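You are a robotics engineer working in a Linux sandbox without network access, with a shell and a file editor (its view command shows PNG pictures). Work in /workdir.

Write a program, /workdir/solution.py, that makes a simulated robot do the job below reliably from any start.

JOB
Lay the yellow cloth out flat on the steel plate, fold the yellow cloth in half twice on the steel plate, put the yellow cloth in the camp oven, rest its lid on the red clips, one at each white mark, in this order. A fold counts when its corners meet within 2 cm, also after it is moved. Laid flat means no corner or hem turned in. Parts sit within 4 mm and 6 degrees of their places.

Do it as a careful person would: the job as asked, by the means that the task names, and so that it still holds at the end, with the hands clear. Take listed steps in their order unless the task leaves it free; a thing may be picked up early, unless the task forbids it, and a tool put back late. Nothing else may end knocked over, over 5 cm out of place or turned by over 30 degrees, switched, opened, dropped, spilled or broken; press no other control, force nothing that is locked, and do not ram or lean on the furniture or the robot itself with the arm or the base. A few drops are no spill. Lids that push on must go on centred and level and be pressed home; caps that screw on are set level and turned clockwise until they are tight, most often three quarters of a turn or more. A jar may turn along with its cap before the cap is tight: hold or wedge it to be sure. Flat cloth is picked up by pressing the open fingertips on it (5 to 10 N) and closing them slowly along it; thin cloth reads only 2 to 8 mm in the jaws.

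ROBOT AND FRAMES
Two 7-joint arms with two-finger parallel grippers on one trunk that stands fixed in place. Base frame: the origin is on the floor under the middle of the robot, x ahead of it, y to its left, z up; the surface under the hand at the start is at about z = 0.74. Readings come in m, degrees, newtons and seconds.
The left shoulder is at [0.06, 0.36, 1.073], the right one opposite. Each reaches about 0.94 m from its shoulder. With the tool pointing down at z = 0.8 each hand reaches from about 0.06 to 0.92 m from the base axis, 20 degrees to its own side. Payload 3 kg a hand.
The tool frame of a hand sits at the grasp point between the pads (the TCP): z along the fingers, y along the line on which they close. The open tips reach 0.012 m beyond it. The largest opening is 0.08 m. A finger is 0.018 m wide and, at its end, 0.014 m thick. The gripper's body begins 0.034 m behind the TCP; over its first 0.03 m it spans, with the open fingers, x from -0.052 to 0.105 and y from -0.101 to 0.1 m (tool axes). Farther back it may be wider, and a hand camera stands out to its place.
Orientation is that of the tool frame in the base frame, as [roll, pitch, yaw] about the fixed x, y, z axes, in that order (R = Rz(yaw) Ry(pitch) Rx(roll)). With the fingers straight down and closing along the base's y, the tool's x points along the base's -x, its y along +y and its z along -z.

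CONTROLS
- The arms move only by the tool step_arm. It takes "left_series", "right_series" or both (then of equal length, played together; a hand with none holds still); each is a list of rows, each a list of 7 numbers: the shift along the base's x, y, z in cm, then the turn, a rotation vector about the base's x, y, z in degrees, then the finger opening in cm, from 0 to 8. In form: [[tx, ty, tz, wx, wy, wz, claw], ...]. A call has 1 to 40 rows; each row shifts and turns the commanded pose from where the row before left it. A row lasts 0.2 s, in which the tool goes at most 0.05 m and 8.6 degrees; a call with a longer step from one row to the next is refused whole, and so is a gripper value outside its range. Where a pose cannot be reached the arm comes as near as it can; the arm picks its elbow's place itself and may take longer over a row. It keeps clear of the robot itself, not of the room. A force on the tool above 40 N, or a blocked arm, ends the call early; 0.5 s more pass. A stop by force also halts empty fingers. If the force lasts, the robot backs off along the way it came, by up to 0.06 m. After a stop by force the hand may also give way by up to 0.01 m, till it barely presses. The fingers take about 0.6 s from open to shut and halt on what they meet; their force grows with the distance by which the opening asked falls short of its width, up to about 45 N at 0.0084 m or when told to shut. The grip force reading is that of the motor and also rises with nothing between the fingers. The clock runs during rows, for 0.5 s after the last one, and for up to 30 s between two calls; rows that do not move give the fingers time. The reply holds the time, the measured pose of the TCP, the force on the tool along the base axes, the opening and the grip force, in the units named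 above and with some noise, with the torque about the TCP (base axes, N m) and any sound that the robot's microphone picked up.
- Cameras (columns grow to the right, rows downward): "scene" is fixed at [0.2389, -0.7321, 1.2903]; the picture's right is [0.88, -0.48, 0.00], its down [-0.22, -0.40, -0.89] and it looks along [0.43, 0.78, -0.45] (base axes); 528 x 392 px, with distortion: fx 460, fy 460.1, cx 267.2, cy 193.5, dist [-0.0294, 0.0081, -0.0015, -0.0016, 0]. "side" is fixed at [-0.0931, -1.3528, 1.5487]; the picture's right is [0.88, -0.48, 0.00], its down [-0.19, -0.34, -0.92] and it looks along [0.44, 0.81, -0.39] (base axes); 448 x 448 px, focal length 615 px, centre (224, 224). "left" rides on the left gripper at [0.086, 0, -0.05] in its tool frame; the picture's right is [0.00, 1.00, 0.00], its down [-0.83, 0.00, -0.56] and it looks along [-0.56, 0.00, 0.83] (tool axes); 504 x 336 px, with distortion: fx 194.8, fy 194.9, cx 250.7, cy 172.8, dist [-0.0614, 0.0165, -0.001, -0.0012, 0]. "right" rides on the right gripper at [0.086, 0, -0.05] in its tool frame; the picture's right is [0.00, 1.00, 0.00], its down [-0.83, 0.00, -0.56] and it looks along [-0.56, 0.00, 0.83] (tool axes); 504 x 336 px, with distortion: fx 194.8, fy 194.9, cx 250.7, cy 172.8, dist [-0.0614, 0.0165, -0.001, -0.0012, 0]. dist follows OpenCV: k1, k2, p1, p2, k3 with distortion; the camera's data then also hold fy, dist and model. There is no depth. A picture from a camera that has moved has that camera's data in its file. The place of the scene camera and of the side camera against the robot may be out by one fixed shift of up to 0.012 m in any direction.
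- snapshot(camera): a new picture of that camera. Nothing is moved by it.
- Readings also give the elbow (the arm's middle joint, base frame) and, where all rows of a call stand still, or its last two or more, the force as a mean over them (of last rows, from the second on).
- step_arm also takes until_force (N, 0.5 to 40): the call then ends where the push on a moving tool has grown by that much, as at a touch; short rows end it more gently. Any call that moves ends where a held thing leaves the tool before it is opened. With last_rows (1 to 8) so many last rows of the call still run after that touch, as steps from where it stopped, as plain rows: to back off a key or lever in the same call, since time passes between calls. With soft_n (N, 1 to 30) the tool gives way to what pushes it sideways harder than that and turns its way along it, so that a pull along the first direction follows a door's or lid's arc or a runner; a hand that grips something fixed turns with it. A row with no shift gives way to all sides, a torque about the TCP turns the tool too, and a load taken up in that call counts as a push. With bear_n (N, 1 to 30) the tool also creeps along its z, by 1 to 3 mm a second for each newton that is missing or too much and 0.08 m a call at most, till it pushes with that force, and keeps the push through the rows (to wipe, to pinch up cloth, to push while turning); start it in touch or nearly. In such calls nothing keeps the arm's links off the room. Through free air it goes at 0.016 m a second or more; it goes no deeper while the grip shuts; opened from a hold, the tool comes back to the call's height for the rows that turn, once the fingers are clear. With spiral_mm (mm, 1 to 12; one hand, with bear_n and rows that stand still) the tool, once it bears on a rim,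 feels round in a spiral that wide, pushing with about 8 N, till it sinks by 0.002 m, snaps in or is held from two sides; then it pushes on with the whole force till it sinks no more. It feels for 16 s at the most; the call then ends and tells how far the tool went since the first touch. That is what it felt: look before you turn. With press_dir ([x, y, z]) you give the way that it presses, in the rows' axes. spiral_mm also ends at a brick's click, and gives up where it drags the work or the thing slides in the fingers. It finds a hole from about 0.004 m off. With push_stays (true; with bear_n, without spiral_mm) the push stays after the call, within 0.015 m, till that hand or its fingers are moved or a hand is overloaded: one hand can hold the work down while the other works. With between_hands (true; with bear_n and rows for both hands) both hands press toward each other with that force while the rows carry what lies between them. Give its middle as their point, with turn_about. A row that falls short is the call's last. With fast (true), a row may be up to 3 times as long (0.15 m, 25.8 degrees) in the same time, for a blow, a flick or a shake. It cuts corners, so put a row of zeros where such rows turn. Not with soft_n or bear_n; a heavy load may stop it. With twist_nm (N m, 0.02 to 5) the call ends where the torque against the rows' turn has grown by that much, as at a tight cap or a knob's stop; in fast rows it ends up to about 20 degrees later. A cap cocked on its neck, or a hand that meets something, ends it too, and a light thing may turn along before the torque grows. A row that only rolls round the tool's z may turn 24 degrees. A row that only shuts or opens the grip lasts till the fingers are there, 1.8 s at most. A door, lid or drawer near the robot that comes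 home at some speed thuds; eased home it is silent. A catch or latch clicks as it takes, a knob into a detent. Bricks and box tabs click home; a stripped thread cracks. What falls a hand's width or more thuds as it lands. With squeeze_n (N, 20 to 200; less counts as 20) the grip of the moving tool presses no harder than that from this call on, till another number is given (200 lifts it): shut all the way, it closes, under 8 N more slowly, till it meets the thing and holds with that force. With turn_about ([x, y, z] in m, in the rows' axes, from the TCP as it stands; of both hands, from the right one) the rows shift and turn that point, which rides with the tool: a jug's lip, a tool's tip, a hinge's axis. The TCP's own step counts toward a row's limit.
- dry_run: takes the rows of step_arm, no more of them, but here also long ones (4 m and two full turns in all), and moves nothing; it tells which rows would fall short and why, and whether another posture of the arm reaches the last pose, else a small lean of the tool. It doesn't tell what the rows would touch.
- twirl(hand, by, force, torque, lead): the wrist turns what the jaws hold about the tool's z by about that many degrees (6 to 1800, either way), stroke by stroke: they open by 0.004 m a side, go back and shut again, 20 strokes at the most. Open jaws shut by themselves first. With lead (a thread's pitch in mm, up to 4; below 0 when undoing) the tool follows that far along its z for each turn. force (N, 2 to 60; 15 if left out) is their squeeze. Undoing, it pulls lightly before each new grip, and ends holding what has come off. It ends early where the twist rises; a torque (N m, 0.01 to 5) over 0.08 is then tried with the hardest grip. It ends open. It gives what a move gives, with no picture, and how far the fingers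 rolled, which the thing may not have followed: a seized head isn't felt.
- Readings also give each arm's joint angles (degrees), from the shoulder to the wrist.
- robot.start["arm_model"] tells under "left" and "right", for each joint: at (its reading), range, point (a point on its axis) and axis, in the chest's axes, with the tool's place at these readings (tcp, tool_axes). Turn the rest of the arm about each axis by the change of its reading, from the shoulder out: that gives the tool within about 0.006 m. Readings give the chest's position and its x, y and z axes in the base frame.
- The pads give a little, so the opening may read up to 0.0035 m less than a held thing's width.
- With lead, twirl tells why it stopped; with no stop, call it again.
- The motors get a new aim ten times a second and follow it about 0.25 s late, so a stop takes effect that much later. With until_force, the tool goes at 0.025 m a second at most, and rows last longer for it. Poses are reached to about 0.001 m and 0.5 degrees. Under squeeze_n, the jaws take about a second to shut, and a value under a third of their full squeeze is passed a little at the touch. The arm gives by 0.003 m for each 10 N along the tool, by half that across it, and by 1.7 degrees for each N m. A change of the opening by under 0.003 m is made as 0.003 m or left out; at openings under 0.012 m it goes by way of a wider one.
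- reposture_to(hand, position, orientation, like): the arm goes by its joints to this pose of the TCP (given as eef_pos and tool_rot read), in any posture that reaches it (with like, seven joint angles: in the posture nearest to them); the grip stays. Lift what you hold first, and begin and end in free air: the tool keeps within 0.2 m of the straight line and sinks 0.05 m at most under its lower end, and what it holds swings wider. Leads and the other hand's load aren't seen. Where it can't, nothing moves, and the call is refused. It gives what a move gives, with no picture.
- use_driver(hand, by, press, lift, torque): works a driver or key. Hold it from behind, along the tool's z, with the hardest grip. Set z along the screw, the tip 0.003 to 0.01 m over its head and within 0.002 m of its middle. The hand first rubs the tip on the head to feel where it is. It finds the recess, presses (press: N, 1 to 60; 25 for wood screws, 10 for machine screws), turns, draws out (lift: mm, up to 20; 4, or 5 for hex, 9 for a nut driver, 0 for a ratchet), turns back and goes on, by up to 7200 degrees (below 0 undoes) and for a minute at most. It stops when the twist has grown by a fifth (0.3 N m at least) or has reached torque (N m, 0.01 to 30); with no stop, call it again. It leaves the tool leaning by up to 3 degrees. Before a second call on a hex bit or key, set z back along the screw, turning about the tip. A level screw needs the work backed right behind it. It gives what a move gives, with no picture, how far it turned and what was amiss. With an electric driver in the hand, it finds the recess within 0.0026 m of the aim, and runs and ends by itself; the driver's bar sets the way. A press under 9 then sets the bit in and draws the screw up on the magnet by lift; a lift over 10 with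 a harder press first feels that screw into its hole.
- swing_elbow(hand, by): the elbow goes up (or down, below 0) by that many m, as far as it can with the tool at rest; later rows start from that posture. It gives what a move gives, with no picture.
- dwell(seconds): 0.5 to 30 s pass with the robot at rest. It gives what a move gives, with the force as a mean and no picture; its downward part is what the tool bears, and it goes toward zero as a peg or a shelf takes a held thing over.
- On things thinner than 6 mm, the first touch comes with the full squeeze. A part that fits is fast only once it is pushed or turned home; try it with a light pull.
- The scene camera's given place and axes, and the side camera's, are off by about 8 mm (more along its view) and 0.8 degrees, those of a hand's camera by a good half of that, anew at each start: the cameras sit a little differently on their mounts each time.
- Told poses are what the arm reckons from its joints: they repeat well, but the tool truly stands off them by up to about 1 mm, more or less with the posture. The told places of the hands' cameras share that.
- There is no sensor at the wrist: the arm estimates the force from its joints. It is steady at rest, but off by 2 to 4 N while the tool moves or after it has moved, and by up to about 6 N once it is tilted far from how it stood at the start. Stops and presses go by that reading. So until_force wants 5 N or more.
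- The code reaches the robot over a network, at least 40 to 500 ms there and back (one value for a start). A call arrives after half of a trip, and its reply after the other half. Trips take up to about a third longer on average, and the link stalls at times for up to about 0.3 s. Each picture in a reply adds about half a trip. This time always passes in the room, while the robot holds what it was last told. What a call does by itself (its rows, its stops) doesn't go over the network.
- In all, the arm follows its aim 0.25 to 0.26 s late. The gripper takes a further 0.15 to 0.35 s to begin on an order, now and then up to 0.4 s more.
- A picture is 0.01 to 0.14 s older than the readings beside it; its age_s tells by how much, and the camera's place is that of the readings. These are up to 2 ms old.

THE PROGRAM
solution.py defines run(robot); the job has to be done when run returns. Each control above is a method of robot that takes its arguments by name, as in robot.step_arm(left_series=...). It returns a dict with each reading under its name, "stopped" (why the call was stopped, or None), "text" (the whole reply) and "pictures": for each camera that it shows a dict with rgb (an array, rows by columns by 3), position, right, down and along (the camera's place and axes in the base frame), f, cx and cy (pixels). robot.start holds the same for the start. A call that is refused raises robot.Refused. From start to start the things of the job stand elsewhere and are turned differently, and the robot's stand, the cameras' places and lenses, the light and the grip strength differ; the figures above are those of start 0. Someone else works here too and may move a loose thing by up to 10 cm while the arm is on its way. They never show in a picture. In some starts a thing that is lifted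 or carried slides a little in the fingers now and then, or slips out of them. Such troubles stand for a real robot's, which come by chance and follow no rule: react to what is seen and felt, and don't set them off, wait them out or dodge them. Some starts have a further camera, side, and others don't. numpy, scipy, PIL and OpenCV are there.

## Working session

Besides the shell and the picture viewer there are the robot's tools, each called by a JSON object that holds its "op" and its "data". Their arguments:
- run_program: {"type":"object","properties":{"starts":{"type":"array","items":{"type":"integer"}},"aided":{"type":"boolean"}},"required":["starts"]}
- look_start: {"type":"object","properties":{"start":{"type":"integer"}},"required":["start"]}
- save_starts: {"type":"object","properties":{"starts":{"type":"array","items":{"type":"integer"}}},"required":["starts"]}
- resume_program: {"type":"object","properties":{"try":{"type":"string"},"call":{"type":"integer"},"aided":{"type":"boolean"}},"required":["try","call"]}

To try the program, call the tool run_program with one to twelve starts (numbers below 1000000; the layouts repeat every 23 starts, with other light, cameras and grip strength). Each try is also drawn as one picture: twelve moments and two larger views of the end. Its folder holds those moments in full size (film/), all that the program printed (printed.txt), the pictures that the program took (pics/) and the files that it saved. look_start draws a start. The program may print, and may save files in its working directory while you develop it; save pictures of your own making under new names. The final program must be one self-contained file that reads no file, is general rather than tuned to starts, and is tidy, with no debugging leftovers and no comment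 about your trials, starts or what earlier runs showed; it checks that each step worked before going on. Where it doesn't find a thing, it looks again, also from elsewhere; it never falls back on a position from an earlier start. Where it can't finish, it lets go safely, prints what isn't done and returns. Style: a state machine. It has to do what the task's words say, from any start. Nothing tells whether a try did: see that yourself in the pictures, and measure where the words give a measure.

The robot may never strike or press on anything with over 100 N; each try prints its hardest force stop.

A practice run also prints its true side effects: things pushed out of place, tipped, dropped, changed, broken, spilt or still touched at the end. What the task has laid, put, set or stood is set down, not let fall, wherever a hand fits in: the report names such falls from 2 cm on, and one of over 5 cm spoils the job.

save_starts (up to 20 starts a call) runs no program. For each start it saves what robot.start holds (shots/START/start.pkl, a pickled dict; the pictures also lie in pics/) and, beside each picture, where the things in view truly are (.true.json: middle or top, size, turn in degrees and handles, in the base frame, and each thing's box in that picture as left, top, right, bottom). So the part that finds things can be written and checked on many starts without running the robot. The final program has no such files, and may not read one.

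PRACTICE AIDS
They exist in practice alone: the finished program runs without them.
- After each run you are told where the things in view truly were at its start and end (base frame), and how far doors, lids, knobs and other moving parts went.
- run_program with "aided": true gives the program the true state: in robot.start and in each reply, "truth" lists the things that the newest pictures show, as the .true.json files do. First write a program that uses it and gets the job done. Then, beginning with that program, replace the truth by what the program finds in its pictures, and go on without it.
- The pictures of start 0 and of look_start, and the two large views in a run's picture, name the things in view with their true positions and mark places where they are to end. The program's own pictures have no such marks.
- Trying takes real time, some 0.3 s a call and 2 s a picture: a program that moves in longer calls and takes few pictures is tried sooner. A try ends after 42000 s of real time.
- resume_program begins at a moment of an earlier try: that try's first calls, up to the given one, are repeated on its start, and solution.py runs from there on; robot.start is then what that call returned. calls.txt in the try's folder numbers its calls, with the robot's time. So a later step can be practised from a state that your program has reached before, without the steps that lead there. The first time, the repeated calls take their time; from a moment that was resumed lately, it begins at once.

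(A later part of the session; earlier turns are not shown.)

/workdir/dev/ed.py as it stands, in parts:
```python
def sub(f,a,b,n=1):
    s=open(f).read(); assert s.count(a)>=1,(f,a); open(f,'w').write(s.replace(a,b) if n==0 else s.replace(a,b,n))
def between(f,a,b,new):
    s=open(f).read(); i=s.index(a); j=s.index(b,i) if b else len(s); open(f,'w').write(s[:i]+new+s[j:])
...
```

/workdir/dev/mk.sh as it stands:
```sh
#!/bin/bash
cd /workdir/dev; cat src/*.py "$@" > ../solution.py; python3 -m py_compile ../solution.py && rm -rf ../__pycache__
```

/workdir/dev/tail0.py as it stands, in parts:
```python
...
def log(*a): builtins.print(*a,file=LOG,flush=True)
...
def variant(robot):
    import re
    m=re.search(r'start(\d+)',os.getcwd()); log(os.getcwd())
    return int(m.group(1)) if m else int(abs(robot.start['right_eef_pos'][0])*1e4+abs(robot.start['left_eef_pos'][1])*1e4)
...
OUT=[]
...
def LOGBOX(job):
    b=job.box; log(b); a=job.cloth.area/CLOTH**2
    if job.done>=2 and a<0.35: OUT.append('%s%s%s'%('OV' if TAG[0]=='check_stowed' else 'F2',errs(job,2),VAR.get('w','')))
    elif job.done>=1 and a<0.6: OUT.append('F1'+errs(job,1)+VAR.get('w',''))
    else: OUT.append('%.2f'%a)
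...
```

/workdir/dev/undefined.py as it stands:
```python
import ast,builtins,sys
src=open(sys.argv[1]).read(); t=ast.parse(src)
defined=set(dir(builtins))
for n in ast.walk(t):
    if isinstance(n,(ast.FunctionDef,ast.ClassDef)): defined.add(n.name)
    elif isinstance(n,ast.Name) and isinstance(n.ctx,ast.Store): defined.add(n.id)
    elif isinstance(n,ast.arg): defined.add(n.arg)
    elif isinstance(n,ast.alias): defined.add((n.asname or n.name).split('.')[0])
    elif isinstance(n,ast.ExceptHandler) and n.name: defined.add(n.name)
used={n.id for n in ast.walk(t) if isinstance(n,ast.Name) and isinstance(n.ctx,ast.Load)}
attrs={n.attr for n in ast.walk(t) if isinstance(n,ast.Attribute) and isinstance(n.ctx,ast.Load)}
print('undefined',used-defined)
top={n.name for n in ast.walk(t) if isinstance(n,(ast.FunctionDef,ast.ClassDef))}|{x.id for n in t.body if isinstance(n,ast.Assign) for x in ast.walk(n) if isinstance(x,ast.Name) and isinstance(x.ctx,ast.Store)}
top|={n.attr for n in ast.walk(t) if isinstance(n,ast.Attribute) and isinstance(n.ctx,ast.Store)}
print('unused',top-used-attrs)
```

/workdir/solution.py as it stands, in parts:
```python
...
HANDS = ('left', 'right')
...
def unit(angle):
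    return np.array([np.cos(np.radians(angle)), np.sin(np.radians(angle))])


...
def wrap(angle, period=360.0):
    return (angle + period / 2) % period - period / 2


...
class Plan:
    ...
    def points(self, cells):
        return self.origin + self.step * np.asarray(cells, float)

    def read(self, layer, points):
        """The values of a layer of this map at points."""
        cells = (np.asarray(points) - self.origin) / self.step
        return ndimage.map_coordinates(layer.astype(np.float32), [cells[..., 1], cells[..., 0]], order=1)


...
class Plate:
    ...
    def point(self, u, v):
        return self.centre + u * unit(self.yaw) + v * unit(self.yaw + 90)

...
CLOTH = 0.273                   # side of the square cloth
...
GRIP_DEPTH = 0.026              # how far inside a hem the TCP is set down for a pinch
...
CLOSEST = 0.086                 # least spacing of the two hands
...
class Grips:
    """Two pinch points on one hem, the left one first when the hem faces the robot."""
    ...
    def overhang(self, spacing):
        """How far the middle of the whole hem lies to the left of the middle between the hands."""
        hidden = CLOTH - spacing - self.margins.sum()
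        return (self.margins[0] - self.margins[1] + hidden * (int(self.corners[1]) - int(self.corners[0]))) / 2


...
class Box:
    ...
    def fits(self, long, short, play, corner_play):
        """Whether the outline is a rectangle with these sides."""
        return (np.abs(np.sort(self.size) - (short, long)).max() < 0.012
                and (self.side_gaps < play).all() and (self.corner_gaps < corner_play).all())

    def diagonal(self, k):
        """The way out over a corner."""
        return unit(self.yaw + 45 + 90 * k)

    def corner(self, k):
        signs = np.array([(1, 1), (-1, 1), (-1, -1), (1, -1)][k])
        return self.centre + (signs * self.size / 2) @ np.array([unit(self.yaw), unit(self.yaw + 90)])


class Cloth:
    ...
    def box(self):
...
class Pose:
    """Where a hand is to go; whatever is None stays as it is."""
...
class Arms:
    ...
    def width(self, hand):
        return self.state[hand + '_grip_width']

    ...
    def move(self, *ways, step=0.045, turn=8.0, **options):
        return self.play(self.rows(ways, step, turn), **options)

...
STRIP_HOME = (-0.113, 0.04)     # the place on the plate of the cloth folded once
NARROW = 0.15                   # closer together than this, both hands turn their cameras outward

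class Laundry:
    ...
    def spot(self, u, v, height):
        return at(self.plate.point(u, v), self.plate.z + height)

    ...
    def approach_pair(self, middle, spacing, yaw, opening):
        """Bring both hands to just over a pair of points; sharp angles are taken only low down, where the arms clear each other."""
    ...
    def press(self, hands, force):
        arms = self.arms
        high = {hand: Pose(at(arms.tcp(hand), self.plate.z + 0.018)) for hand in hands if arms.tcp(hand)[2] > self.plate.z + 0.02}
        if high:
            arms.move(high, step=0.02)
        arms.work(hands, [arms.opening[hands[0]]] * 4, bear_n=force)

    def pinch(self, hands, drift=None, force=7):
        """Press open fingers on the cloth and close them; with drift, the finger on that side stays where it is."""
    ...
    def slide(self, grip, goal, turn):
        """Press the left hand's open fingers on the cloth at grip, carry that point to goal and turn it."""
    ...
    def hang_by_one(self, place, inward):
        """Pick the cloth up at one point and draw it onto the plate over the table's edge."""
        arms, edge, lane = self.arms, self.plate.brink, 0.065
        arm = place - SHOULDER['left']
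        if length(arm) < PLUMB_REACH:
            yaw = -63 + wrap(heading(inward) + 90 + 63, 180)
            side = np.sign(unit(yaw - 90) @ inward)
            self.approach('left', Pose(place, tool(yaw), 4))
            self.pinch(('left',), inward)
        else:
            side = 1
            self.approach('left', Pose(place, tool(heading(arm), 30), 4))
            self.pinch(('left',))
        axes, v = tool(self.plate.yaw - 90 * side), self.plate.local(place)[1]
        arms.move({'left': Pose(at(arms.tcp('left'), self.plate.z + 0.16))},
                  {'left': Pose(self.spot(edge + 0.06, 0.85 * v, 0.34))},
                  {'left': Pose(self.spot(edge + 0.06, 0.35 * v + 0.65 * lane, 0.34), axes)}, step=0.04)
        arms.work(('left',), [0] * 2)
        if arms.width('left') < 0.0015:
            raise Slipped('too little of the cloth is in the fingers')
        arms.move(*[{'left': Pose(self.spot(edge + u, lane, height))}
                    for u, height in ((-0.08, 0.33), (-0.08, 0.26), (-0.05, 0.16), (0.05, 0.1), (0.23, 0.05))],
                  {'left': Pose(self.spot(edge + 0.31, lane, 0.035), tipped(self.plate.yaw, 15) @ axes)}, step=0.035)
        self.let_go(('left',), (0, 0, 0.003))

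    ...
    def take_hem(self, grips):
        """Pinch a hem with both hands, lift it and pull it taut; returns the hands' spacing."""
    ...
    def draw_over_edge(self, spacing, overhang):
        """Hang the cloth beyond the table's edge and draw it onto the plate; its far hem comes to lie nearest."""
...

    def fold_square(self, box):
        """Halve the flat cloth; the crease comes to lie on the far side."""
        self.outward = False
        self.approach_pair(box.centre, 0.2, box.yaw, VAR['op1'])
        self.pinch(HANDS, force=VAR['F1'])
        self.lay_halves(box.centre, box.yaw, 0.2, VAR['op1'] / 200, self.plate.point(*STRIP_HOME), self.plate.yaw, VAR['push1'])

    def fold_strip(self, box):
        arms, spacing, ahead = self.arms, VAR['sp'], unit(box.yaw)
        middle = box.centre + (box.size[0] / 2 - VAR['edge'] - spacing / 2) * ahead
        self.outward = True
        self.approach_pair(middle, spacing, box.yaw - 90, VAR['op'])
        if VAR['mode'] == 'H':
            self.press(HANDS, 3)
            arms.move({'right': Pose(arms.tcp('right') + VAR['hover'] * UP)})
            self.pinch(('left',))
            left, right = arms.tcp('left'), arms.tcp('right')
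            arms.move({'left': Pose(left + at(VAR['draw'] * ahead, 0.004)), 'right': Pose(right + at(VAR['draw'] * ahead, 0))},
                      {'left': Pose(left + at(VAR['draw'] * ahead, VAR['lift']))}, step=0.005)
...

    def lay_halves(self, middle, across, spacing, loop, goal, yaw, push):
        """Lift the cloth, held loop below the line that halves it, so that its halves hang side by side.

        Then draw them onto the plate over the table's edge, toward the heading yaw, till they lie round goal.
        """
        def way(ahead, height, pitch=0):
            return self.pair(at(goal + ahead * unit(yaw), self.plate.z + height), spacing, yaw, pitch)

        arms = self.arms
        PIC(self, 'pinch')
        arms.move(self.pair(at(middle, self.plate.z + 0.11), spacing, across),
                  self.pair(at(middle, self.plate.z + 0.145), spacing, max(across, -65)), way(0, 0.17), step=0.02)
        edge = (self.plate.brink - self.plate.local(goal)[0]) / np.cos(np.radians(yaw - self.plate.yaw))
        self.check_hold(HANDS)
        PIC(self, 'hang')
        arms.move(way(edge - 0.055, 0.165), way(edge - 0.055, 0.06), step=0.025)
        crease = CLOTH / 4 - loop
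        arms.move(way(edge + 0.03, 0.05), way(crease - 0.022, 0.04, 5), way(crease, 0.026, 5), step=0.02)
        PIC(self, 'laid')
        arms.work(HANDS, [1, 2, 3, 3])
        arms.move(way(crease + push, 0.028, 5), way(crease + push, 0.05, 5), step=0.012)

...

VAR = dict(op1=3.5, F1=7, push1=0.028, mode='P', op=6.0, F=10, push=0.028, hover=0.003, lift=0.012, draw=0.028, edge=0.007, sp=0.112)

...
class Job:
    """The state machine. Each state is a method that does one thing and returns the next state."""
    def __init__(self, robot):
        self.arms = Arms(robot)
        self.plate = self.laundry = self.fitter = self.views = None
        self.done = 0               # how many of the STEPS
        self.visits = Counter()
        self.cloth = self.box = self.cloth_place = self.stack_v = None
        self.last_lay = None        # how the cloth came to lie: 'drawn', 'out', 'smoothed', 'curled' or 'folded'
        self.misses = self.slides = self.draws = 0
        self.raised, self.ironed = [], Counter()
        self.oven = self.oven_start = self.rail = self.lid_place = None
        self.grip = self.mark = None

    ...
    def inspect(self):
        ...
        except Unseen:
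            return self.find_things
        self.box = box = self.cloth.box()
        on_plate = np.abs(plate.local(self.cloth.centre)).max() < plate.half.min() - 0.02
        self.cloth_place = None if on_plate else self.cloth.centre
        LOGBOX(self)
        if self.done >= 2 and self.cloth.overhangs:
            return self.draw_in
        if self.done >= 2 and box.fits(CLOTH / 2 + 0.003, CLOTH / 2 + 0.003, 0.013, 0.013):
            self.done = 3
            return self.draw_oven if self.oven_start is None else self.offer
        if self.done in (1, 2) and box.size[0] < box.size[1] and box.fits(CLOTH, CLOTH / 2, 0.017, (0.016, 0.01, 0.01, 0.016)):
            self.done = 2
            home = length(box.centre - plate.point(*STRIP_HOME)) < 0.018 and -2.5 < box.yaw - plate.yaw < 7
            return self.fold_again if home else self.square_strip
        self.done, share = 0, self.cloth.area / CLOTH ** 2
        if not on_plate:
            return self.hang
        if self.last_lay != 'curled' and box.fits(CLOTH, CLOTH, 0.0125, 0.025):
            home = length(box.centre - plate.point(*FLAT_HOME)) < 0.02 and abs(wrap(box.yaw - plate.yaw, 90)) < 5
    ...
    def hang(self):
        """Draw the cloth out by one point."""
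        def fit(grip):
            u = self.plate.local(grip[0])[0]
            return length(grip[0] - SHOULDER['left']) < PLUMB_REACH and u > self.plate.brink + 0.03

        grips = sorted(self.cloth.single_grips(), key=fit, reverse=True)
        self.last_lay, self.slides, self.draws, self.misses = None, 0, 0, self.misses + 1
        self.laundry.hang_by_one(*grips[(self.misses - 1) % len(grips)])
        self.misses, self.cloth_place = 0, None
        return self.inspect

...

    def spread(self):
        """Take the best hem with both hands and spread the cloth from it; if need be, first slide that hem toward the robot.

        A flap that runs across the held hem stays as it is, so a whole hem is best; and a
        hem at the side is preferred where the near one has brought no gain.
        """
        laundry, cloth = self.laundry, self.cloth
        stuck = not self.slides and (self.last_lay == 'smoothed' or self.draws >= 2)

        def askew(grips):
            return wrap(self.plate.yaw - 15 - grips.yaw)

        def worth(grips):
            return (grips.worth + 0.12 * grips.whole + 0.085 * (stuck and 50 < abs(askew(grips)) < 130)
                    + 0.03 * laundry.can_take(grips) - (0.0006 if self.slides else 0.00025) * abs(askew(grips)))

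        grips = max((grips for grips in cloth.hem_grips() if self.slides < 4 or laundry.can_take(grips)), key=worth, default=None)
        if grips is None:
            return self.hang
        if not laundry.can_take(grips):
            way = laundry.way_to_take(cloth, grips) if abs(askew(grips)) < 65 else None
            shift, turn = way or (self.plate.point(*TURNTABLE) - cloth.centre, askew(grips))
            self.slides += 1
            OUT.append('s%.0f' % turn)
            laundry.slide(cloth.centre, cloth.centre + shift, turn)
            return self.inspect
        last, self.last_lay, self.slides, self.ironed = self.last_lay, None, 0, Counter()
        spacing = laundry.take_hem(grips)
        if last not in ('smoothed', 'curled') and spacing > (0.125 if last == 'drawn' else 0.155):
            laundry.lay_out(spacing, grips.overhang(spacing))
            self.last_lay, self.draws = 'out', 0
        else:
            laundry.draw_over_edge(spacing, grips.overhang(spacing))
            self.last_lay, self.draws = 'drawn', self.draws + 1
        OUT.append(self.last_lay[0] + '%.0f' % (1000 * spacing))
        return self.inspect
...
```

```bash
cd /workdir/dev; python3 - <<'E'
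from ed import *
between(L,"    def fold_square(self, box):","    def lay_halves(",'''    def fold_square(self, box):
        """Halve the flat cloth; the crease comes to lie on the far side."""
        middle = box.centre - VAR['bias'] * unit(box.yaw)
        self.outward = False
        self.approach_pair(middle, 0.2, box.yaw, VAR['op1'])
        self.pinch(HANDS)
        self.lay_halves(middle, box.yaw, 0.2, VAR['op1'] / 200, self.plate.point(*STRIP_HOME), self.plate.yaw, VAR['push1'])

    def fold_strip(self, box):
        """Halve the cloth again, with a pinch wide enough for both layers; the four corners come to lie nearest, on the right."""
        spacing = 0.112
        middle = box.centre + (box.size[0] / 2 - 0.007 - spacing / 2) * unit(box.yaw)
        self.outward = True
        self.approach_pair(middle, spacing, box.yaw - 90, VAR['op'])
        self.pinch(HANDS, force=10)
        self.lay_halves(middle, box.yaw - 90, spacing, 0.03, self.plate.point(*STACK_HOME), self.plate.yaw - 3, VAR['push'])

''')
sub(L,"NARROW = 0.15 ","STACK_HOME = (-0.105, 0.055)    # and of the cloth folded twice\nNARROW = 0.15 ")
sub(L,"[arms.opening[hands[0]]] * 4, bear_n=force","[arms.opening[hands[0]]] * 7, bear_n=force")
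sub(L,'''        arms.move(*[{'left': Pose(self.spot(edge + u, lane, height))}
                    for u, height in ((-0.08, 0.33), (-0.08, 0.26), (-0.05, 0.16), (0.05, 0.1), (0.23, 0.05))],''',
'''        out = -0.08 if arms.width('left') < 0.0042 else 0.045     # a thick bunch may slip: it stays over the table
        arms.move(*[{'left': Pose(self.spot(edge + u, lane, height))}
                    for u, height in ((out, 0.33), (out, 0.26), (out + 0.03, 0.16), (out + 0.13, 0.1), (0.23, 0.05))],''')
between(L,"VAR = dict(","XXXX","") if 0 else None
s=open(L).read(); s=s[:s.index("VAR = dict(")]+"VAR = dict(op1=3.5, bias=0.0025, push1=0.028, op=6.6, push=0.037, re=0)\n"; open(L,'w').write(s)
sub(C,'''    def diagonal(self, k):''','''    def near_grips(self):
        """Pinch points along the near side of the cloth folded twice, whose right end is a corner."""
        middle, across = self.centre - (self.size[0] / 2 - GRIP_DEPTH - 0.004) * unit(self.yaw), CLOSEST / 2 * unit(self.yaw + 90)
        return Grips([middle + across, middle - across], np.full(2, 0.025), np.array([False, True]), 0.0)

    def diagonal(self, k):''')
sub(J,'''        if self.done >= 2 and box.fits(CLOTH / 2 + 0.003, CLOTH / 2 + 0.003, 0.013, 0.013):
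            self.done = 3
            return self.draw_oven if self.oven_start is None else self.offer
''','''        if self.done >= 2 and box.fits(CLOTH / 2 + 0.003, CLOTH / 2 + 0.003, 0.013, 0.013) and box.size.sum() < CLOTH + 0.0115:
            self.done = 3
            return self.draw_oven if self.oven_start is None else self.offer
        if self.done >= 2 and box.size.max() < 0.65 * CLOTH:
            return self.reopen
''')
sub(J,'''    def spread(self):''','''    def reopen(self):
        """Take a badly folded cloth by the open end of its top layer and draw it out."""
        laundry, grips = self.laundry, self.box.near_grips()
        self.done, self.last_lay, self.slides, self.draws = 0, None, 0, 0
        OUT.append('R%d' % VAR['re'])
        if VAR['re'] == 0:
            spacing = laundry.take_hem(grips)
            laundry.draw_over_edge(spacing, grips.overhang(spacing))
        else:
            laundry.hang_by_one(grips.points[2 - VAR['re']], unit(grips.yaw))
        self.hem_yaw = self.plate.yaw + 90
        return self.inspect

    def spread(self):''')
sub(J,'''            return (grips.worth + 0.12 * grips.whole + 0.085 * (stuck and 50 < abs(askew(grips)) < 130)
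''','''            known = self.hem_yaw is not None and abs(wrap(grips.yaw - self.hem_yaw)) < 40
            return (grips.worth + 0.12 * grips.whole + 0.2 * known + 0.085 * (stuck and 50 < abs(askew(grips)) < 130)
''')
sub(J,'''            laundry.slide(cloth.centre, cloth.centre + shift, turn)
            return self.inspect
        last, self.last_lay, self.slides, self.ironed = self.last_lay, None, 0, Counter()
''','''            self.hem_yaw = self.hem_yaw and self.hem_yaw + turn
            laundry.slide(cloth.centre, cloth.centre + shift, turn)
            return self.inspect
        last, self.last_lay, self.hem_yaw, self.slides, self.ironed = self.last_lay, None, None, 0, Counter()
''')
sub(J,"        self.misses = self.slides = self.draws = 0\n","        self.hem_yaw = None         # the way inward from an edge that is known to be a hem and no crease\n        self.misses = self.slides = self.draws = 0\n")
sub(J,"        self.last_lay, self.slides, self.draws, self.misses = None, 0, 0, self.misses + 1","        self.last_lay, self.hem_yaw, self.slides, self.draws, self.misses = None, None, 0, 0, self.misses + 1\n        OUT.append('h')")
E
cat > exp37.py <<'E'
_print=print
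def print(*a): log(*a)
V1=[dict(op1=3.5),dict(op1=2.8)]
class Cyc(Job):
    n1=n2=0
    def fold_once(self):
        i=(self.k+self.n1)%len(V1); self.n1+=1; VAR.update(V1[i]); log('FOLD1',i,V1[i]); OUT.append('a%d'%i); return Job.fold_once(self)
    def fold_again(self):
        log('FOLD2'); return Job.fold_again(self)
    def draw_oven(self):
        OUT.append('ok'); return self.reopen
    def reopen(self):
        VAR['re']=[0,1,0,2][(self.k//2+self.n2)%4]; self.n2+=1
        return Job.reopen(self) if self.arms.state['t']<TMAX-150 else None
    def inspect(self):
        return Job.inspect(self) if self.arms.state['t']<TMAX or self.done else None
TMAX=1300
def run(robot):
    job=Cyc(robot); job.k=variant(robot); VAR['pic']=1
    try: job.run()
    except Exception: log(traceback.format_exc()); OUT.append('CRASH')
    log('OUT',*OUT)
E
sed -i "s/OUT.append('%s%s%s'%('OV' if TAG\[0\]=='check_stowed' else 'F2',errs(job,2),VAR.get('w','')))/OUT.append('%s%s%s:%.0f+%.0f'%('OV' if TAG[0]=='check_stowed' else 'F2',errs(job,2),VAR.pop('w',''),*1000*b.size))/" tail0.py
./mk.sh tail0.py exp37.py; python3 undefined.py ../solution.py; cat ed.py
```

```text
undefined set()
unused {'handpic', 'NP', '_print', 'restore', 'scene', 'clipstate'}
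def sub(f,a,b,n=1):
    s=open(f).read(); assert s.count(a)>=1,(f,a); open(f,'w').write(s.replace(a,b) if n==0 else s.replace(a,b,n))
def between(f,a,b,new):
    s=open(f).read(); i=s.index(a); j=s.index(b,i) if b else len(s); open(f,'w').write(s[:i]+new+s[j:])
B='src/10_base.py'; C='src/40_cloth.py'; O='src/50_oven.py'; A='src/60_arms.py'; L='src/70_laundry.py'; F='src/75_fitter.py'; J='src/80_job.py'
```

{"op": "run_program", "data": {"starts": [0,1,2,3,4,5,6,7,8,9,10,11], "aided": true}}

```text
start 0: the program ran to its end; ended at 1344 s after 783 calls; force stops 0; side effects: none; picture: runs/124_start0/film.png
truly, at the start (base frame, m): yellow cloth middle [0.676, 0.537, 0.759], its own corners [[0.672, 0.545, 0.741], [0.682, 0.451, 0.746], [0.697, 0.455, 0.763], [0.602, 0.611, 0.741]], 29% lying open; steel plate top [0.765, 0.085, 0.74], turned -90.0 degrees; oven top [0.825, -0.208, 0.766], turned -99.0 degrees; camp oven middle [0.825, -0.208, 0.786], turned -99.0 degrees; rim clip middle [0.591, -0.112, 0.76], turned -87.0 degrees; rim clip middle [0.594, -0.166, 0.76], turned -87.0 degrees; rim clip middle [0.597, -0.22, 0.76], turned -87.0 degrees; rim clip middle [0.6, -0.274, 0.76], turned -87.0 degrees; rim clip middle [0.603, -0.328, 0.76], turned -87.0 degrees; camp oven lid middle [0.945, 0.444, 0.766], turned -88.0 degrees; clip board middle [0.597, -0.22, 0.752], turned -87.0 degrees
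truly, at the end (base frame, m): yellow cloth middle [0.714, 0.137, 0.742], its own corners [[0.584, 0.003, 0.747], [0.587, 0.276, 0.741], [0.858, 0.266, 0.741], [0.83, 0.0, 0.741]], 94% lying open; steel plate top [0.765, 0.085, 0.74], turned -90.0 degrees; oven top [0.825, -0.208, 0.766], turned -99.0 degrees; camp oven middle [0.825, -0.208, 0.786], turned -99.0 degrees; rim clip middle [0.591, -0.112, 0.76], turned -87.0 degrees; rim clip middle [0.594, -0.166, 0.76], turned -87.0 degrees; rim clip middle [0.597, -0.22, 0.76], turned -87.0 degrees; rim clip middle [0.6, -0.274, 0.76], turned -87.0 degrees; rim clip middle [0.603, -0.328, 0.76], turned -87.0 degrees; camp oven lid middle [0.945, 0.444, 0.766], turned -88.0 degrees; clip board middle [0.597, -0.22, 0.752], turned -87.0 degrees

start 1: the program ran to its end; ended at 1337 s after 670 calls; force stops 0; side effects: none; picture: runs/124_start1/film.png
truly, at the start (base frame, m): yellow cloth middle [0.676, 0.537, 0.759], its own corners [[0.671, 0.546, 0.741], [0.682, 0.451, 0.746], [0.697, 0.456, 0.763], [0.602, 0.611, 0.741]], 29% lying open; steel plate top [0.765, 0.085, 0.74], turned -90.0 degrees; oven top [0.84, -0.272, 0.766], turned -82.0 degrees; camp oven middle [0.84, -0.272, 0.786], turned -82.0 degrees; rim clip middle [0.617, -0.126, 0.76], turned -93.0 degrees; rim clip middle [0.614, -0.18, 0.76], turned -93.0 degrees; rim clip middle [0.611, -0.234, 0.76], turned -93.0 degrees; rim clip middle [0.608, -0.288, 0.76], turned -93.0 degrees; rim clip middle [0.605, -0.342, 0.76], turned -93.0 degrees; camp oven lid middle [0.941, 0.435, 0.766], turned -87.0 degrees; clip board middle [0.611, -0.234, 0.752], turned -93.0 degrees
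truly, at the end (base frame, m): yellow cloth middle [0.735, 0.159, 0.744], its own corners [[0.614, 0.308, 0.741], [0.882, 0.26, 0.741], [0.816, 0.004, 0.741], [0.617, 0.034, 0.741]], 85% lying open; steel plate top [0.765, 0.085, 0.74], turned -90.0 degrees; oven top [0.84, -0.272, 0.766], turned -82.0 degrees; camp oven middle [0.84, -0.272, 0.786], turned -82.0 degrees; rim clip middle [0.617, -0.126, 0.76], turned -93.0 degrees; rim clip middle [0.614, -0.18, 0.76], turned -93.0 degrees; rim clip middle [0.611, -0.234, 0.76], turned -93.0 degrees; rim clip middle [0.608, -0.288, 0.76], turned -93.0 degrees; rim clip middle [0.605, -0.342, 0.76], turned -93.0 degrees; camp oven lid middle [0.941, 0.435, 0.766], turned -87.0 degrees; clip board middle [0.611, -0.234, 0.752], turned -93.0 degrees

start 2: the program ran to its end; ended at 1326 s after 730 calls; force stops 0; side effects: none; picture: runs/124_start2/film.png
truly, at the start (base frame, m): yellow cloth middle [0.676, 0.537, 0.759], its own corners [[0.671, 0.546, 0.741], [0.682, 0.451, 0.746], [0.697, 0.456, 0.763], [0.602, 0.611, 0.741]], 29% lying open; steel plate top [0.765, 0.085, 0.74], turned -90.0 degrees; oven top [0.83, -0.287, 0.766], turned -94.0 degrees; camp oven middle [0.83, -0.287, 0.786], turned -94.0 degrees; rim clip middle [0.625, -0.119, 0.76], turned -92.0 degrees; rim clip middle [0.623, -0.173, 0.76], turned -92.0 degrees; rim clip middle [0.621, -0.227, 0.76], turned -92.0 degrees; rim clip middle [0.619, -0.281, 0.76], turned -92.0 degrees; rim clip middle [0.617, -0.335, 0.76], turned -92.0 degrees; camp oven lid middle [0.946, 0.441, 0.766], turned -89.0 degrees; clip board middle [0.621, -0.227, 0.752], turned -92.0 degrees
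truly, at the end (base frame, m): yellow cloth middle [0.7, 0.099, 0.742], its own corners [[0.835, -0.04, 0.745], [0.563, -0.03, 0.741], [0.562, 0.234, 0.741], [0.839, 0.232, 0.741]], 96% lying open; steel plate top [0.765, 0.085, 0.74], turned -90.0 degrees; oven top [0.83, -0.287, 0.766], turned -94.0 degrees; camp oven middle [0.83, -0.287, 0.786], turned -94.0 degrees; rim clip middle [0.625, -0.119, 0.76], turned -92.0 degrees; rim clip middle [0.623, -0.173, 0.76], turned -92.0 degrees; rim clip middle [0.621, -0.227, 0.76], turned -92.0 degrees; rim clip middle [0.619, -0.281, 0.76], turned -92.0 degrees; rim clip middle [0.617, -0.335, 0.76], turned -92.0 degrees; camp oven lid middle [0.946, 0.441, 0.766], turned -89.0 degrees; clip board middle [0.621, -0.227, 0.752], turned -92.0 degrees

start 3: the program ran to its end; ended at 1169 s after 559 calls; force stops 0; side effects: none; picture: runs/124_start3/film.png
truly, at the start (base frame, m): yellow cloth middle [0.676, 0.537, 0.759], its own corners [[0.671, 0.546, 0.741], [0.682, 0.451, 0.746], [0.697, 0.456, 0.763], [0.602, 0.611, 0.741]], 29% lying open; steel plate top [0.765, 0.085, 0.74], turned -90.0 degrees; oven top [0.815, -0.189, 0.766], turned -96.0 degrees; camp oven middle [0.815, -0.189, 0.786], turned -96.0 degrees; rim clip middle [0.605, -0.122, 0.76], turned -89.0 degrees; rim clip middle [0.606, -0.176, 0.76], turned -89.0 degrees; rim clip middle [0.607, -0.23, 0.76], turned -89.0 degrees; rim clip middle [0.608, -0.284, 0.76], turned -89.0 degrees; rim clip middle [0.609, -0.338, 0.76], turned -89.0 degrees; camp oven lid middle [0.929, 0.452, 0.766], turned -105.0 degrees; clip board middle [0.607, -0.23, 0.752], turned -89.0 degrees
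truly, at the end (base frame, m): yellow cloth middle [0.676, 0.124, 0.746], its own corners [[0.604, 0.06, 0.741], [0.622, 0.051, 0.742], [0.621, 0.052, 0.744], [0.62, 0.054, 0.742]], 25% lying open; steel plate top [0.765, 0.085, 0.74], turned -90.0 degrees; oven top [0.815, -0.189, 0.766], turned -96.0 degrees; camp oven middle [0.815, -0.189, 0.786], turned -96.0 degrees; rim clip middle [0.605, -0.122, 0.76], turned -89.0 degrees; rim clip middle [0.606, -0.176, 0.76], turned -89.0 degrees; rim clip middle [0.607, -0.23, 0.76], turned -89.0 degrees; rim clip middle [0.608, -0.284, 0.76], turned -89.0 degrees; rim clip middle [0.609, -0.338, 0.76], turned -89.0 degrees; camp oven lid middle [0.929, 0.452, 0.766], turned -105.0 degrees; clip board middle [0.607, -0.23, 0.752], turned -89.0 degrees

start 4: the program ran to its end; ended at 1297 s after 741 calls; force stops 0; side effects: none; picture: runs/124_start4/film.png
truly, at the start (base frame, m): yellow cloth middle [0.676, 0.537, 0.759], its own corners [[0.671, 0.546, 0.741], [0.682, 0.451, 0.746], [0.697, 0.456, 0.763], [0.602, 0.611, 0.741]], 29% lying open; steel plate top [0.765, 0.085, 0.74], turned -90.0 degrees; oven top [0.817, -0.262, 0.766], turned -92.0 degrees; camp oven middle [0.817, -0.262, 0.786], turned -92.0 degrees; rim clip middle [0.608, -0.129, 0.76], turned -91.0 degrees; rim clip middle [0.607, -0.183, 0.76], turned -91.0 degrees; rim clip middle [0.606, -0.237, 0.76], turned -91.0 degrees; rim clip middle [0.605, -0.291, 0.76], turned -91.0 degrees; rim clip middle [0.605, -0.345, 0.76], turned -91.0 degrees; camp oven lid middle [0.921, 0.429, 0.766], turned -89.0 degrees; clip board middle [0.606, -0.237, 0.752], turned -91.0 degrees
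truly, at the end (base frame, m): yellow cloth middle [0.662, 0.135, 0.745], its own corners [[0.594, 0.072, 0.746], [0.598, 0.065, 0.753], [0.606, 0.063, 0.745], [0.589, 0.095, 0.741]], 28% lying open; steel plate top [0.765, 0.085, 0.74], turned -90.0 degrees; oven top [0.817, -0.262, 0.766], turned -92.0 degrees; camp oven middle [0.817, -0.262, 0.786], turned -92.0 degrees; rim clip middle [0.608, -0.129, 0.76], turned -91.0 degrees; rim clip middle [0.607, -0.183, 0.76], turned -91.0 degrees; rim clip middle [0.606, -0.237, 0.76], turned -91.0 degrees; rim clip middle [0.605, -0.291, 0.76], turned -91.0 degrees; rim clip middle [0.605, -0.345, 0.76], turned -91.0 degrees; camp oven lid middle [0.921, 0.429, 0.766], turned -89.0 degrees; clip board middle [0.606, -0.237, 0.752], turned -91.0 degrees

start 5: the program ran to its end; ended at 1436 s after 714 calls; force stops 0; side effects: none; picture: runs/124_start5/film.png
truly, at the start (base frame, m): yellow cloth middle [0.676, 0.537, 0.759], its own corners [[0.672, 0.545, 0.741], [0.682, 0.451, 0.746], [0.697, 0.455, 0.763], [0.602, 0.611, 0.741]], 29% lying open; steel plate top [0.765, 0.085, 0.74], turned -90.0 degrees; oven top [0.831, -0.255, 0.766], turned -93.0 degrees; camp oven middle [0.831, -0.255, 0.786], turned -93.0 degrees; rim clip middle [0.596, -0.112, 0.76], turned -91.0 degrees; rim clip middle [0.594, -0.166, 0.76], turned -91.0 degrees; rim clip middle [0.593, -0.22, 0.76], turned -91.0 degrees; rim clip middle [0.592, -0.274, 0.76], turned -91.0 degrees; rim clip middle [0.591, -0.328, 0.76], turned -91.0 degrees; camp oven lid middle [0.936, 0.443, 0.766], turned -82.0 degrees; clip board middle [0.593, -0.22, 0.752], turned -91.0 degrees
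truly, at the end (base frame, m): yellow cloth middle [0.661, 0.134, 0.744], its own corners [[0.602, 0.068, 0.741], [0.585, 0.079, 0.749], [0.577, 0.085, 0.741], [0.6, 0.072, 0.742]], 27% lying open; steel plate top [0.765, 0.085, 0.74], turned -90.0 degrees; oven top [0.831, -0.255, 0.766], turned -93.0 degrees; camp oven middle [0.831, -0.255, 0.786], turned -93.0 degrees; rim clip middle [0.596, -0.112, 0.76], turned -91.0 degrees; rim clip middle [0.594, -0.166, 0.76], turned -91.0 degrees; rim clip middle [0.593, -0.22, 0.76], turned -91.0 degrees; rim clip middle [0.592, -0.274, 0.76], turned -91.0 degrees; rim clip middle [0.591, -0.328, 0.76], turned -91.0 degrees; camp oven lid middle [0.936, 0.443, 0.766], turned -82.0 degrees; clip board middle [0.593, -0.22, 0.752], turned -91.0 degrees

start 6: the program ran to its end; ended at 1330 s after 690 calls; force stops 0; side effects: none; picture: runs/124_start6/film.png
truly, at the start (base frame, m): yellow cloth middle [0.676, 0.537, 0.759], its own corners [[0.672, 0.545, 0.741], [0.682, 0.451, 0.746], [0.697, 0.455, 0.763], [0.602, 0.611, 0.741]], 29% lying open; steel plate top [0.765, 0.085, 0.74], turned -90.0 degrees; oven top [0.829, -0.26, 0.766], turned -94.0 degrees; camp oven middle [0.829, -0.26, 0.786], turned -94.0 degrees; rim clip middle [0.601, -0.122, 0.76], turned -90.0 degrees; rim clip middle [0.601, -0.176, 0.76], turned -90.0 degrees; rim clip middle [0.602, -0.23, 0.76], turned -90.0 degrees; rim clip middle [0.602, -0.284, 0.76], turned -90.0 degrees; rim clip middle [0.602, -0.338, 0.76], turned -90.0 degrees; camp oven lid middle [0.935, 0.426, 0.766], turned -94.0 degrees; clip board middle [0.602, -0.23, 0.752], turned -90.0 degrees
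truly, at the end (base frame, m): yellow cloth middle [0.709, 0.161, 0.745], its own corners [[0.885, 0.121, 0.741], [0.622, 0.15, 0.741], [0.538, 0.118, 0.741], [0.659, 0.138, 0.741]], 45% lying open; steel plate top [0.765, 0.085, 0.74], turned -90.0 degrees; oven top [0.829, -0.26, 0.766], turned -94.0 degrees; camp oven middle [0.829, -0.26, 0.786], turned -94.0 degrees; rim clip middle [0.601, -0.122, 0.76], turned -90.0 degrees; rim clip middle [0.601, -0.176, 0.76], turned -90.0 degrees; rim clip middle [0.602, -0.23, 0.76], turned -90.0 degrees; rim clip middle [0.602, -0.284, 0.76], turned -90.0 degrees; rim clip middle [0.602, -0.338, 0.76], turned -90.0 degrees; camp oven lid middle [0.935, 0.426, 0.766], turned -94.0 degrees; clip board middle [0.602, -0.23, 0.752], turned -90.0 degrees

start 7: the program ran to its end; ended at 1312 s after 773 calls; force stops 0; side effects: none; picture: runs/124_start7/film.png
truly, at the start (base frame, m): yellow cloth middle [0.676, 0.537, 0.759], its own corners [[0.672, 0.545, 0.741], [0.682, 0.451, 0.746], [0.697, 0.455, 0.763], [0.602, 0.611, 0.741]], 29% lying open; steel plate top [0.765, 0.085, 0.74], turned -90.0 degrees; oven top [0.83, -0.256, 0.766], turned -88.0 degrees; camp oven middle [0.83, -0.256, 0.786], turned -88.0 degrees; rim clip middle [0.595, -0.131, 0.76], turned -89.0 degrees; rim clip middle [0.596, -0.185, 0.76], turned -89.0 degrees; rim clip middle [0.597, -0.239, 0.76], turned -89.0 degrees; rim clip middle [0.598, -0.293, 0.76], turned -89.0 degrees; rim clip middle [0.6, -0.347, 0.76], turned -89.0 degrees; camp oven lid middle [0.923, 0.426, 0.766], turned -86.0 degrees; clip board middle [0.597, -0.239, 0.752], turned -89.0 degrees
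truly, at the end (base frame, m): yellow cloth middle [0.715, 0.11, 0.742], its own corners [[0.834, 0.251, 0.741], [0.856, -0.018, 0.741], [0.589, -0.032, 0.744], [0.589, 0.22, 0.741]], 94% lying open; steel plate top [0.765, 0.085, 0.74], turned -90.0 degrees; oven top [0.83, -0.256, 0.766], turned -88.0 degrees; camp oven middle [0.83, -0.256, 0.786], turned -88.0 degrees; rim clip middle [0.595, -0.131, 0.76], turned -89.0 degrees; rim clip middle [0.596, -0.185, 0.76], turned -89.0 degrees; rim clip middle [0.597, -0.239, 0.76], turned -89.0 degrees; rim clip middle [0.598, -0.293, 0.76], turned -89.0 degrees; rim clip middle [0.6, -0.347, 0.76], turned -89.0 degrees; camp oven lid middle [0.923, 0.426, 0.766], turned -86.0 degrees; clip board middle [0.597, -0.239, 0.752], turned -89.0 degrees

start 8: the program ran to its end; ended at 1338 s after 675 calls; force stops 0; side effects: none; picture: runs/124_start8/film.png
truly, at the start (base frame, m): yellow cloth middle [0.676, 0.537, 0.759], its own corners [[0.672, 0.545, 0.741], [0.682, 0.451, 0.746], [0.697, 0.455, 0.763], [0.602, 0.611, 0.741]], 29% lying open; steel plate top [0.765, 0.085, 0.74], turned -90.0 degrees; oven top [0.834, -0.254, 0.766], turned -85.0 degrees; camp oven middle [0.834, -0.254, 0.786], turned -85.0 degrees; rim clip middle [0.625, -0.132, 0.76], turned -99.0 degrees; rim clip middle [0.617, -0.186, 0.76], turned -99.0 degrees; rim clip middle [0.608, -0.239, 0.76], turned -99.0 degrees; rim clip middle [0.6, -0.292, 0.76], turned -99.0 degrees; rim clip middle [0.591, -0.346, 0.76], turned -99.0 degrees; camp oven lid middle [0.902, 0.465, 0.766], turned -94.0 degrees; clip board middle [0.608, -0.239, 0.752], turned -99.0 degrees
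truly, at the end (base frame, m): yellow cloth middle [0.748, 0.164, 0.75], its own corners [[0.901, 0.137, 0.741], [0.641, 0.082, 0.741], [0.601, 0.136, 0.741], [0.873, 0.131, 0.756]], 38% lying open; steel plate top [0.765, 0.085, 0.74], turned -90.0 degrees; oven top [0.834, -0.254, 0.766], turned -85.0 degrees; camp oven middle [0.834, -0.254, 0.786], turned -85.0 degrees; rim clip middle [0.625, -0.132, 0.76], turned -99.0 degrees; rim clip middle [0.617, -0.186, 0.76], turned -99.0 degrees; rim clip middle [0.608, -0.239, 0.76], turned -99.0 degrees; rim clip middle [0.6, -0.292, 0.76], turned -99.0 degrees; rim clip middle [0.591, -0.346, 0.76], turned -99.0 degrees; camp oven lid middle [0.902, 0.465, 0.766], turned -94.0 degrees; clip board middle [0.608, -0.239, 0.752], turned -99.0 degrees

start 9: the program ran to its end; ended at 1307 s after 739 calls; force stops 0; side effects: none; picture: runs/124_start9/film.png
truly, at the start (base frame, m): yellow cloth middle [0.676, 0.537, 0.759], its own corners [[0.671, 0.546, 0.741], [0.682, 0.451, 0.746], [0.697, 0.456, 0.763], [0.602, 0.611, 0.741]], 29% lying open; steel plate top [0.765, 0.085, 0.74], turned -90.0 degrees; oven top [0.806, -0.208, 0.766], turned -90.0 degrees; camp oven middle [0.806, -0.208, 0.786], turned -90.0 degrees; rim clip middle [0.608, -0.117, 0.76], turned -93.0 degrees; rim clip middle [0.605, -0.171, 0.76], turned -93.0 degrees; rim clip middle [0.602, -0.225, 0.76], turned -93.0 degrees; rim clip middle [0.599, -0.279, 0.76], turned -93.0 degrees; rim clip middle [0.596, -0.333, 0.76], turned -93.0 degrees; camp oven lid middle [0.945, 0.444, 0.766], turned -86.0 degrees; clip board middle [0.602, -0.225, 0.752], turned -93.0 degrees
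truly, at the end (base frame, m): yellow cloth middle [0.746, 0.115, 0.743], its own corners [[0.88, 0.249, 0.741], [0.61, 0.249, 0.743], [0.624, 0.024, 0.754], [0.873, -0.021, 0.749]], 92% lying open; steel plate top [0.765, 0.085, 0.74], turned -90.0 degrees; oven top [0.806, -0.208, 0.766], turned -90.0 degrees; camp oven middle [0.806, -0.208, 0.786], turned -90.0 degrees; rim clip middle [0.608, -0.117, 0.76], turned -93.0 degrees; rim clip middle [0.605, -0.171, 0.76], turned -93.0 degrees; rim clip middle [0.602, -0.225, 0.76], turned -93.0 degrees; rim clip middle [0.599, -0.279, 0.76], turned -93.0 degrees; rim clip middle [0.596, -0.333, 0.76], turned -93.0 degrees; camp oven lid middle [0.945, 0.444, 0.766], turned -86.0 degrees; clip board middle [0.602, -0.225, 0.752], turned -93.0 degrees

start 10: the program ran to its end; ended at 1321 s after 773 calls; force stops 0; side effects: none; picture: runs/124_start10/film.png
truly, at the start (base frame, m): yellow cloth middle [0.676, 0.537, 0.759], its own corners [[0.672, 0.545, 0.741], [0.682, 0.451, 0.746], [0.697, 0.455, 0.763], [0.602, 0.611, 0.741]], 29% lying open; steel plate top [0.765, 0.085, 0.74], turned -90.0 degrees; oven top [0.812, -0.21, 0.766], turned -86.0 degrees; camp oven middle [0.812, -0.21, 0.786], turned -86.0 degrees; rim clip middle [0.613, -0.129, 0.76], turned -90.0 degrees; rim clip middle [0.613, -0.183, 0.76], turned -90.0 degrees; rim clip middle [0.613, -0.237, 0.76], turned -90.0 degrees; rim clip middle [0.613, -0.291, 0.76], turned -90.0 degrees; rim clip middle [0.613, -0.345, 0.76], turned -90.0 degrees; camp oven lid middle [0.922, 0.451, 0.766], turned -77.0 degrees; clip board middle [0.613, -0.237, 0.752], turned -90.0 degrees
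truly, at the end (base frame, m): yellow cloth middle [0.722, 0.126, 0.746], its own corners [[0.813, 0.273, 0.741], [0.68, 0.17, 0.746], [0.621, -0.024, 0.752], [0.672, 0.229, 0.741]], 49% lying open; steel plate top [0.765, 0.085, 0.74], turned -90.0 degrees; oven top [0.812, -0.21, 0.766], turned -86.0 degrees; camp oven middle [0.812, -0.21, 0.786], turned -86.0 degrees; rim clip middle [0.613, -0.129, 0.76], turned -90.0 degrees; rim clip middle [0.613, -0.183, 0.76], turned -90.0 degrees; rim clip middle [0.613, -0.237, 0.76], turned -90.0 degrees; rim clip middle [0.613, -0.291, 0.76], turned -90.0 degrees; rim clip middle [0.613, -0.345, 0.76], turned -90.0 degrees; camp oven lid middle [0.922, 0.451, 0.766], turned -77.0 degrees; clip board middle [0.613, -0.237, 0.752], turned -90.0 degrees

start 11: the program ran to its end; ended at 1336 s after 794 calls; force stops 0; side effects: none; picture: runs/124_start11/film.png
truly, at the start (base frame, m): yellow cloth middle [0.676, 0.537, 0.759], its own corners [[0.672, 0.545, 0.741], [0.682, 0.451, 0.746], [0.697, 0.455, 0.763], [0.602, 0.611, 0.741]], 29% lying open; steel plate top [0.765, 0.085, 0.74], turned -90.0 degrees; oven top [0.811, -0.261, 0.766], turned -90.0 degrees; camp oven middle [0.811, -0.261, 0.786], turned -90.0 degrees; rim clip middle [0.617, -0.127, 0.76], turned -97.0 degrees; rim clip middle [0.61, -0.181, 0.76], turned -97.0 degrees; rim clip middle [0.603, -0.234, 0.76], turned -97.0 degrees; rim clip middle [0.596, -0.288, 0.76], turned -97.0 degrees; rim clip middle [0.589, -0.342, 0.76], turned -97.0 degrees; camp oven lid middle [0.919, 0.459, 0.766], turned -94.0 degrees; clip board middle [0.603, -0.234, 0.752], turned -97.0 degrees
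truly, at the end (base frame, m): yellow cloth middle [0.723, 0.14, 0.746], its own corners [[0.554, 0.074, 0.747], [0.649, 0.258, 0.741], [0.903, 0.185, 0.744], [0.684, 0.067, 0.741]], 54% lying open; steel plate top [0.765, 0.085, 0.74], turned -90.0 degrees; oven top [0.811, -0.261, 0.766], turned -90.0 degrees; camp oven middle [0.811, -0.261, 0.786], turned -90.0 degrees; rim clip middle [0.617, -0.127, 0.76], turned -97.0 degrees; rim clip middle [0.61, -0.181, 0.76], turned -97.0 degrees; rim clip middle [0.603, -0.234, 0.76], turned -97.0 degrees; rim clip middle [0.596, -0.288, 0.76], turned -97.0 degrees; rim clip middle [0.589, -0.342, 0.76], turned -97.0 degrees; camp oven lid middle [0.919, 0.459, 0.766], turned -94.0 degrees; clip board middle [0.603, -0.234, 0.752], turned -97.0 degrees
```

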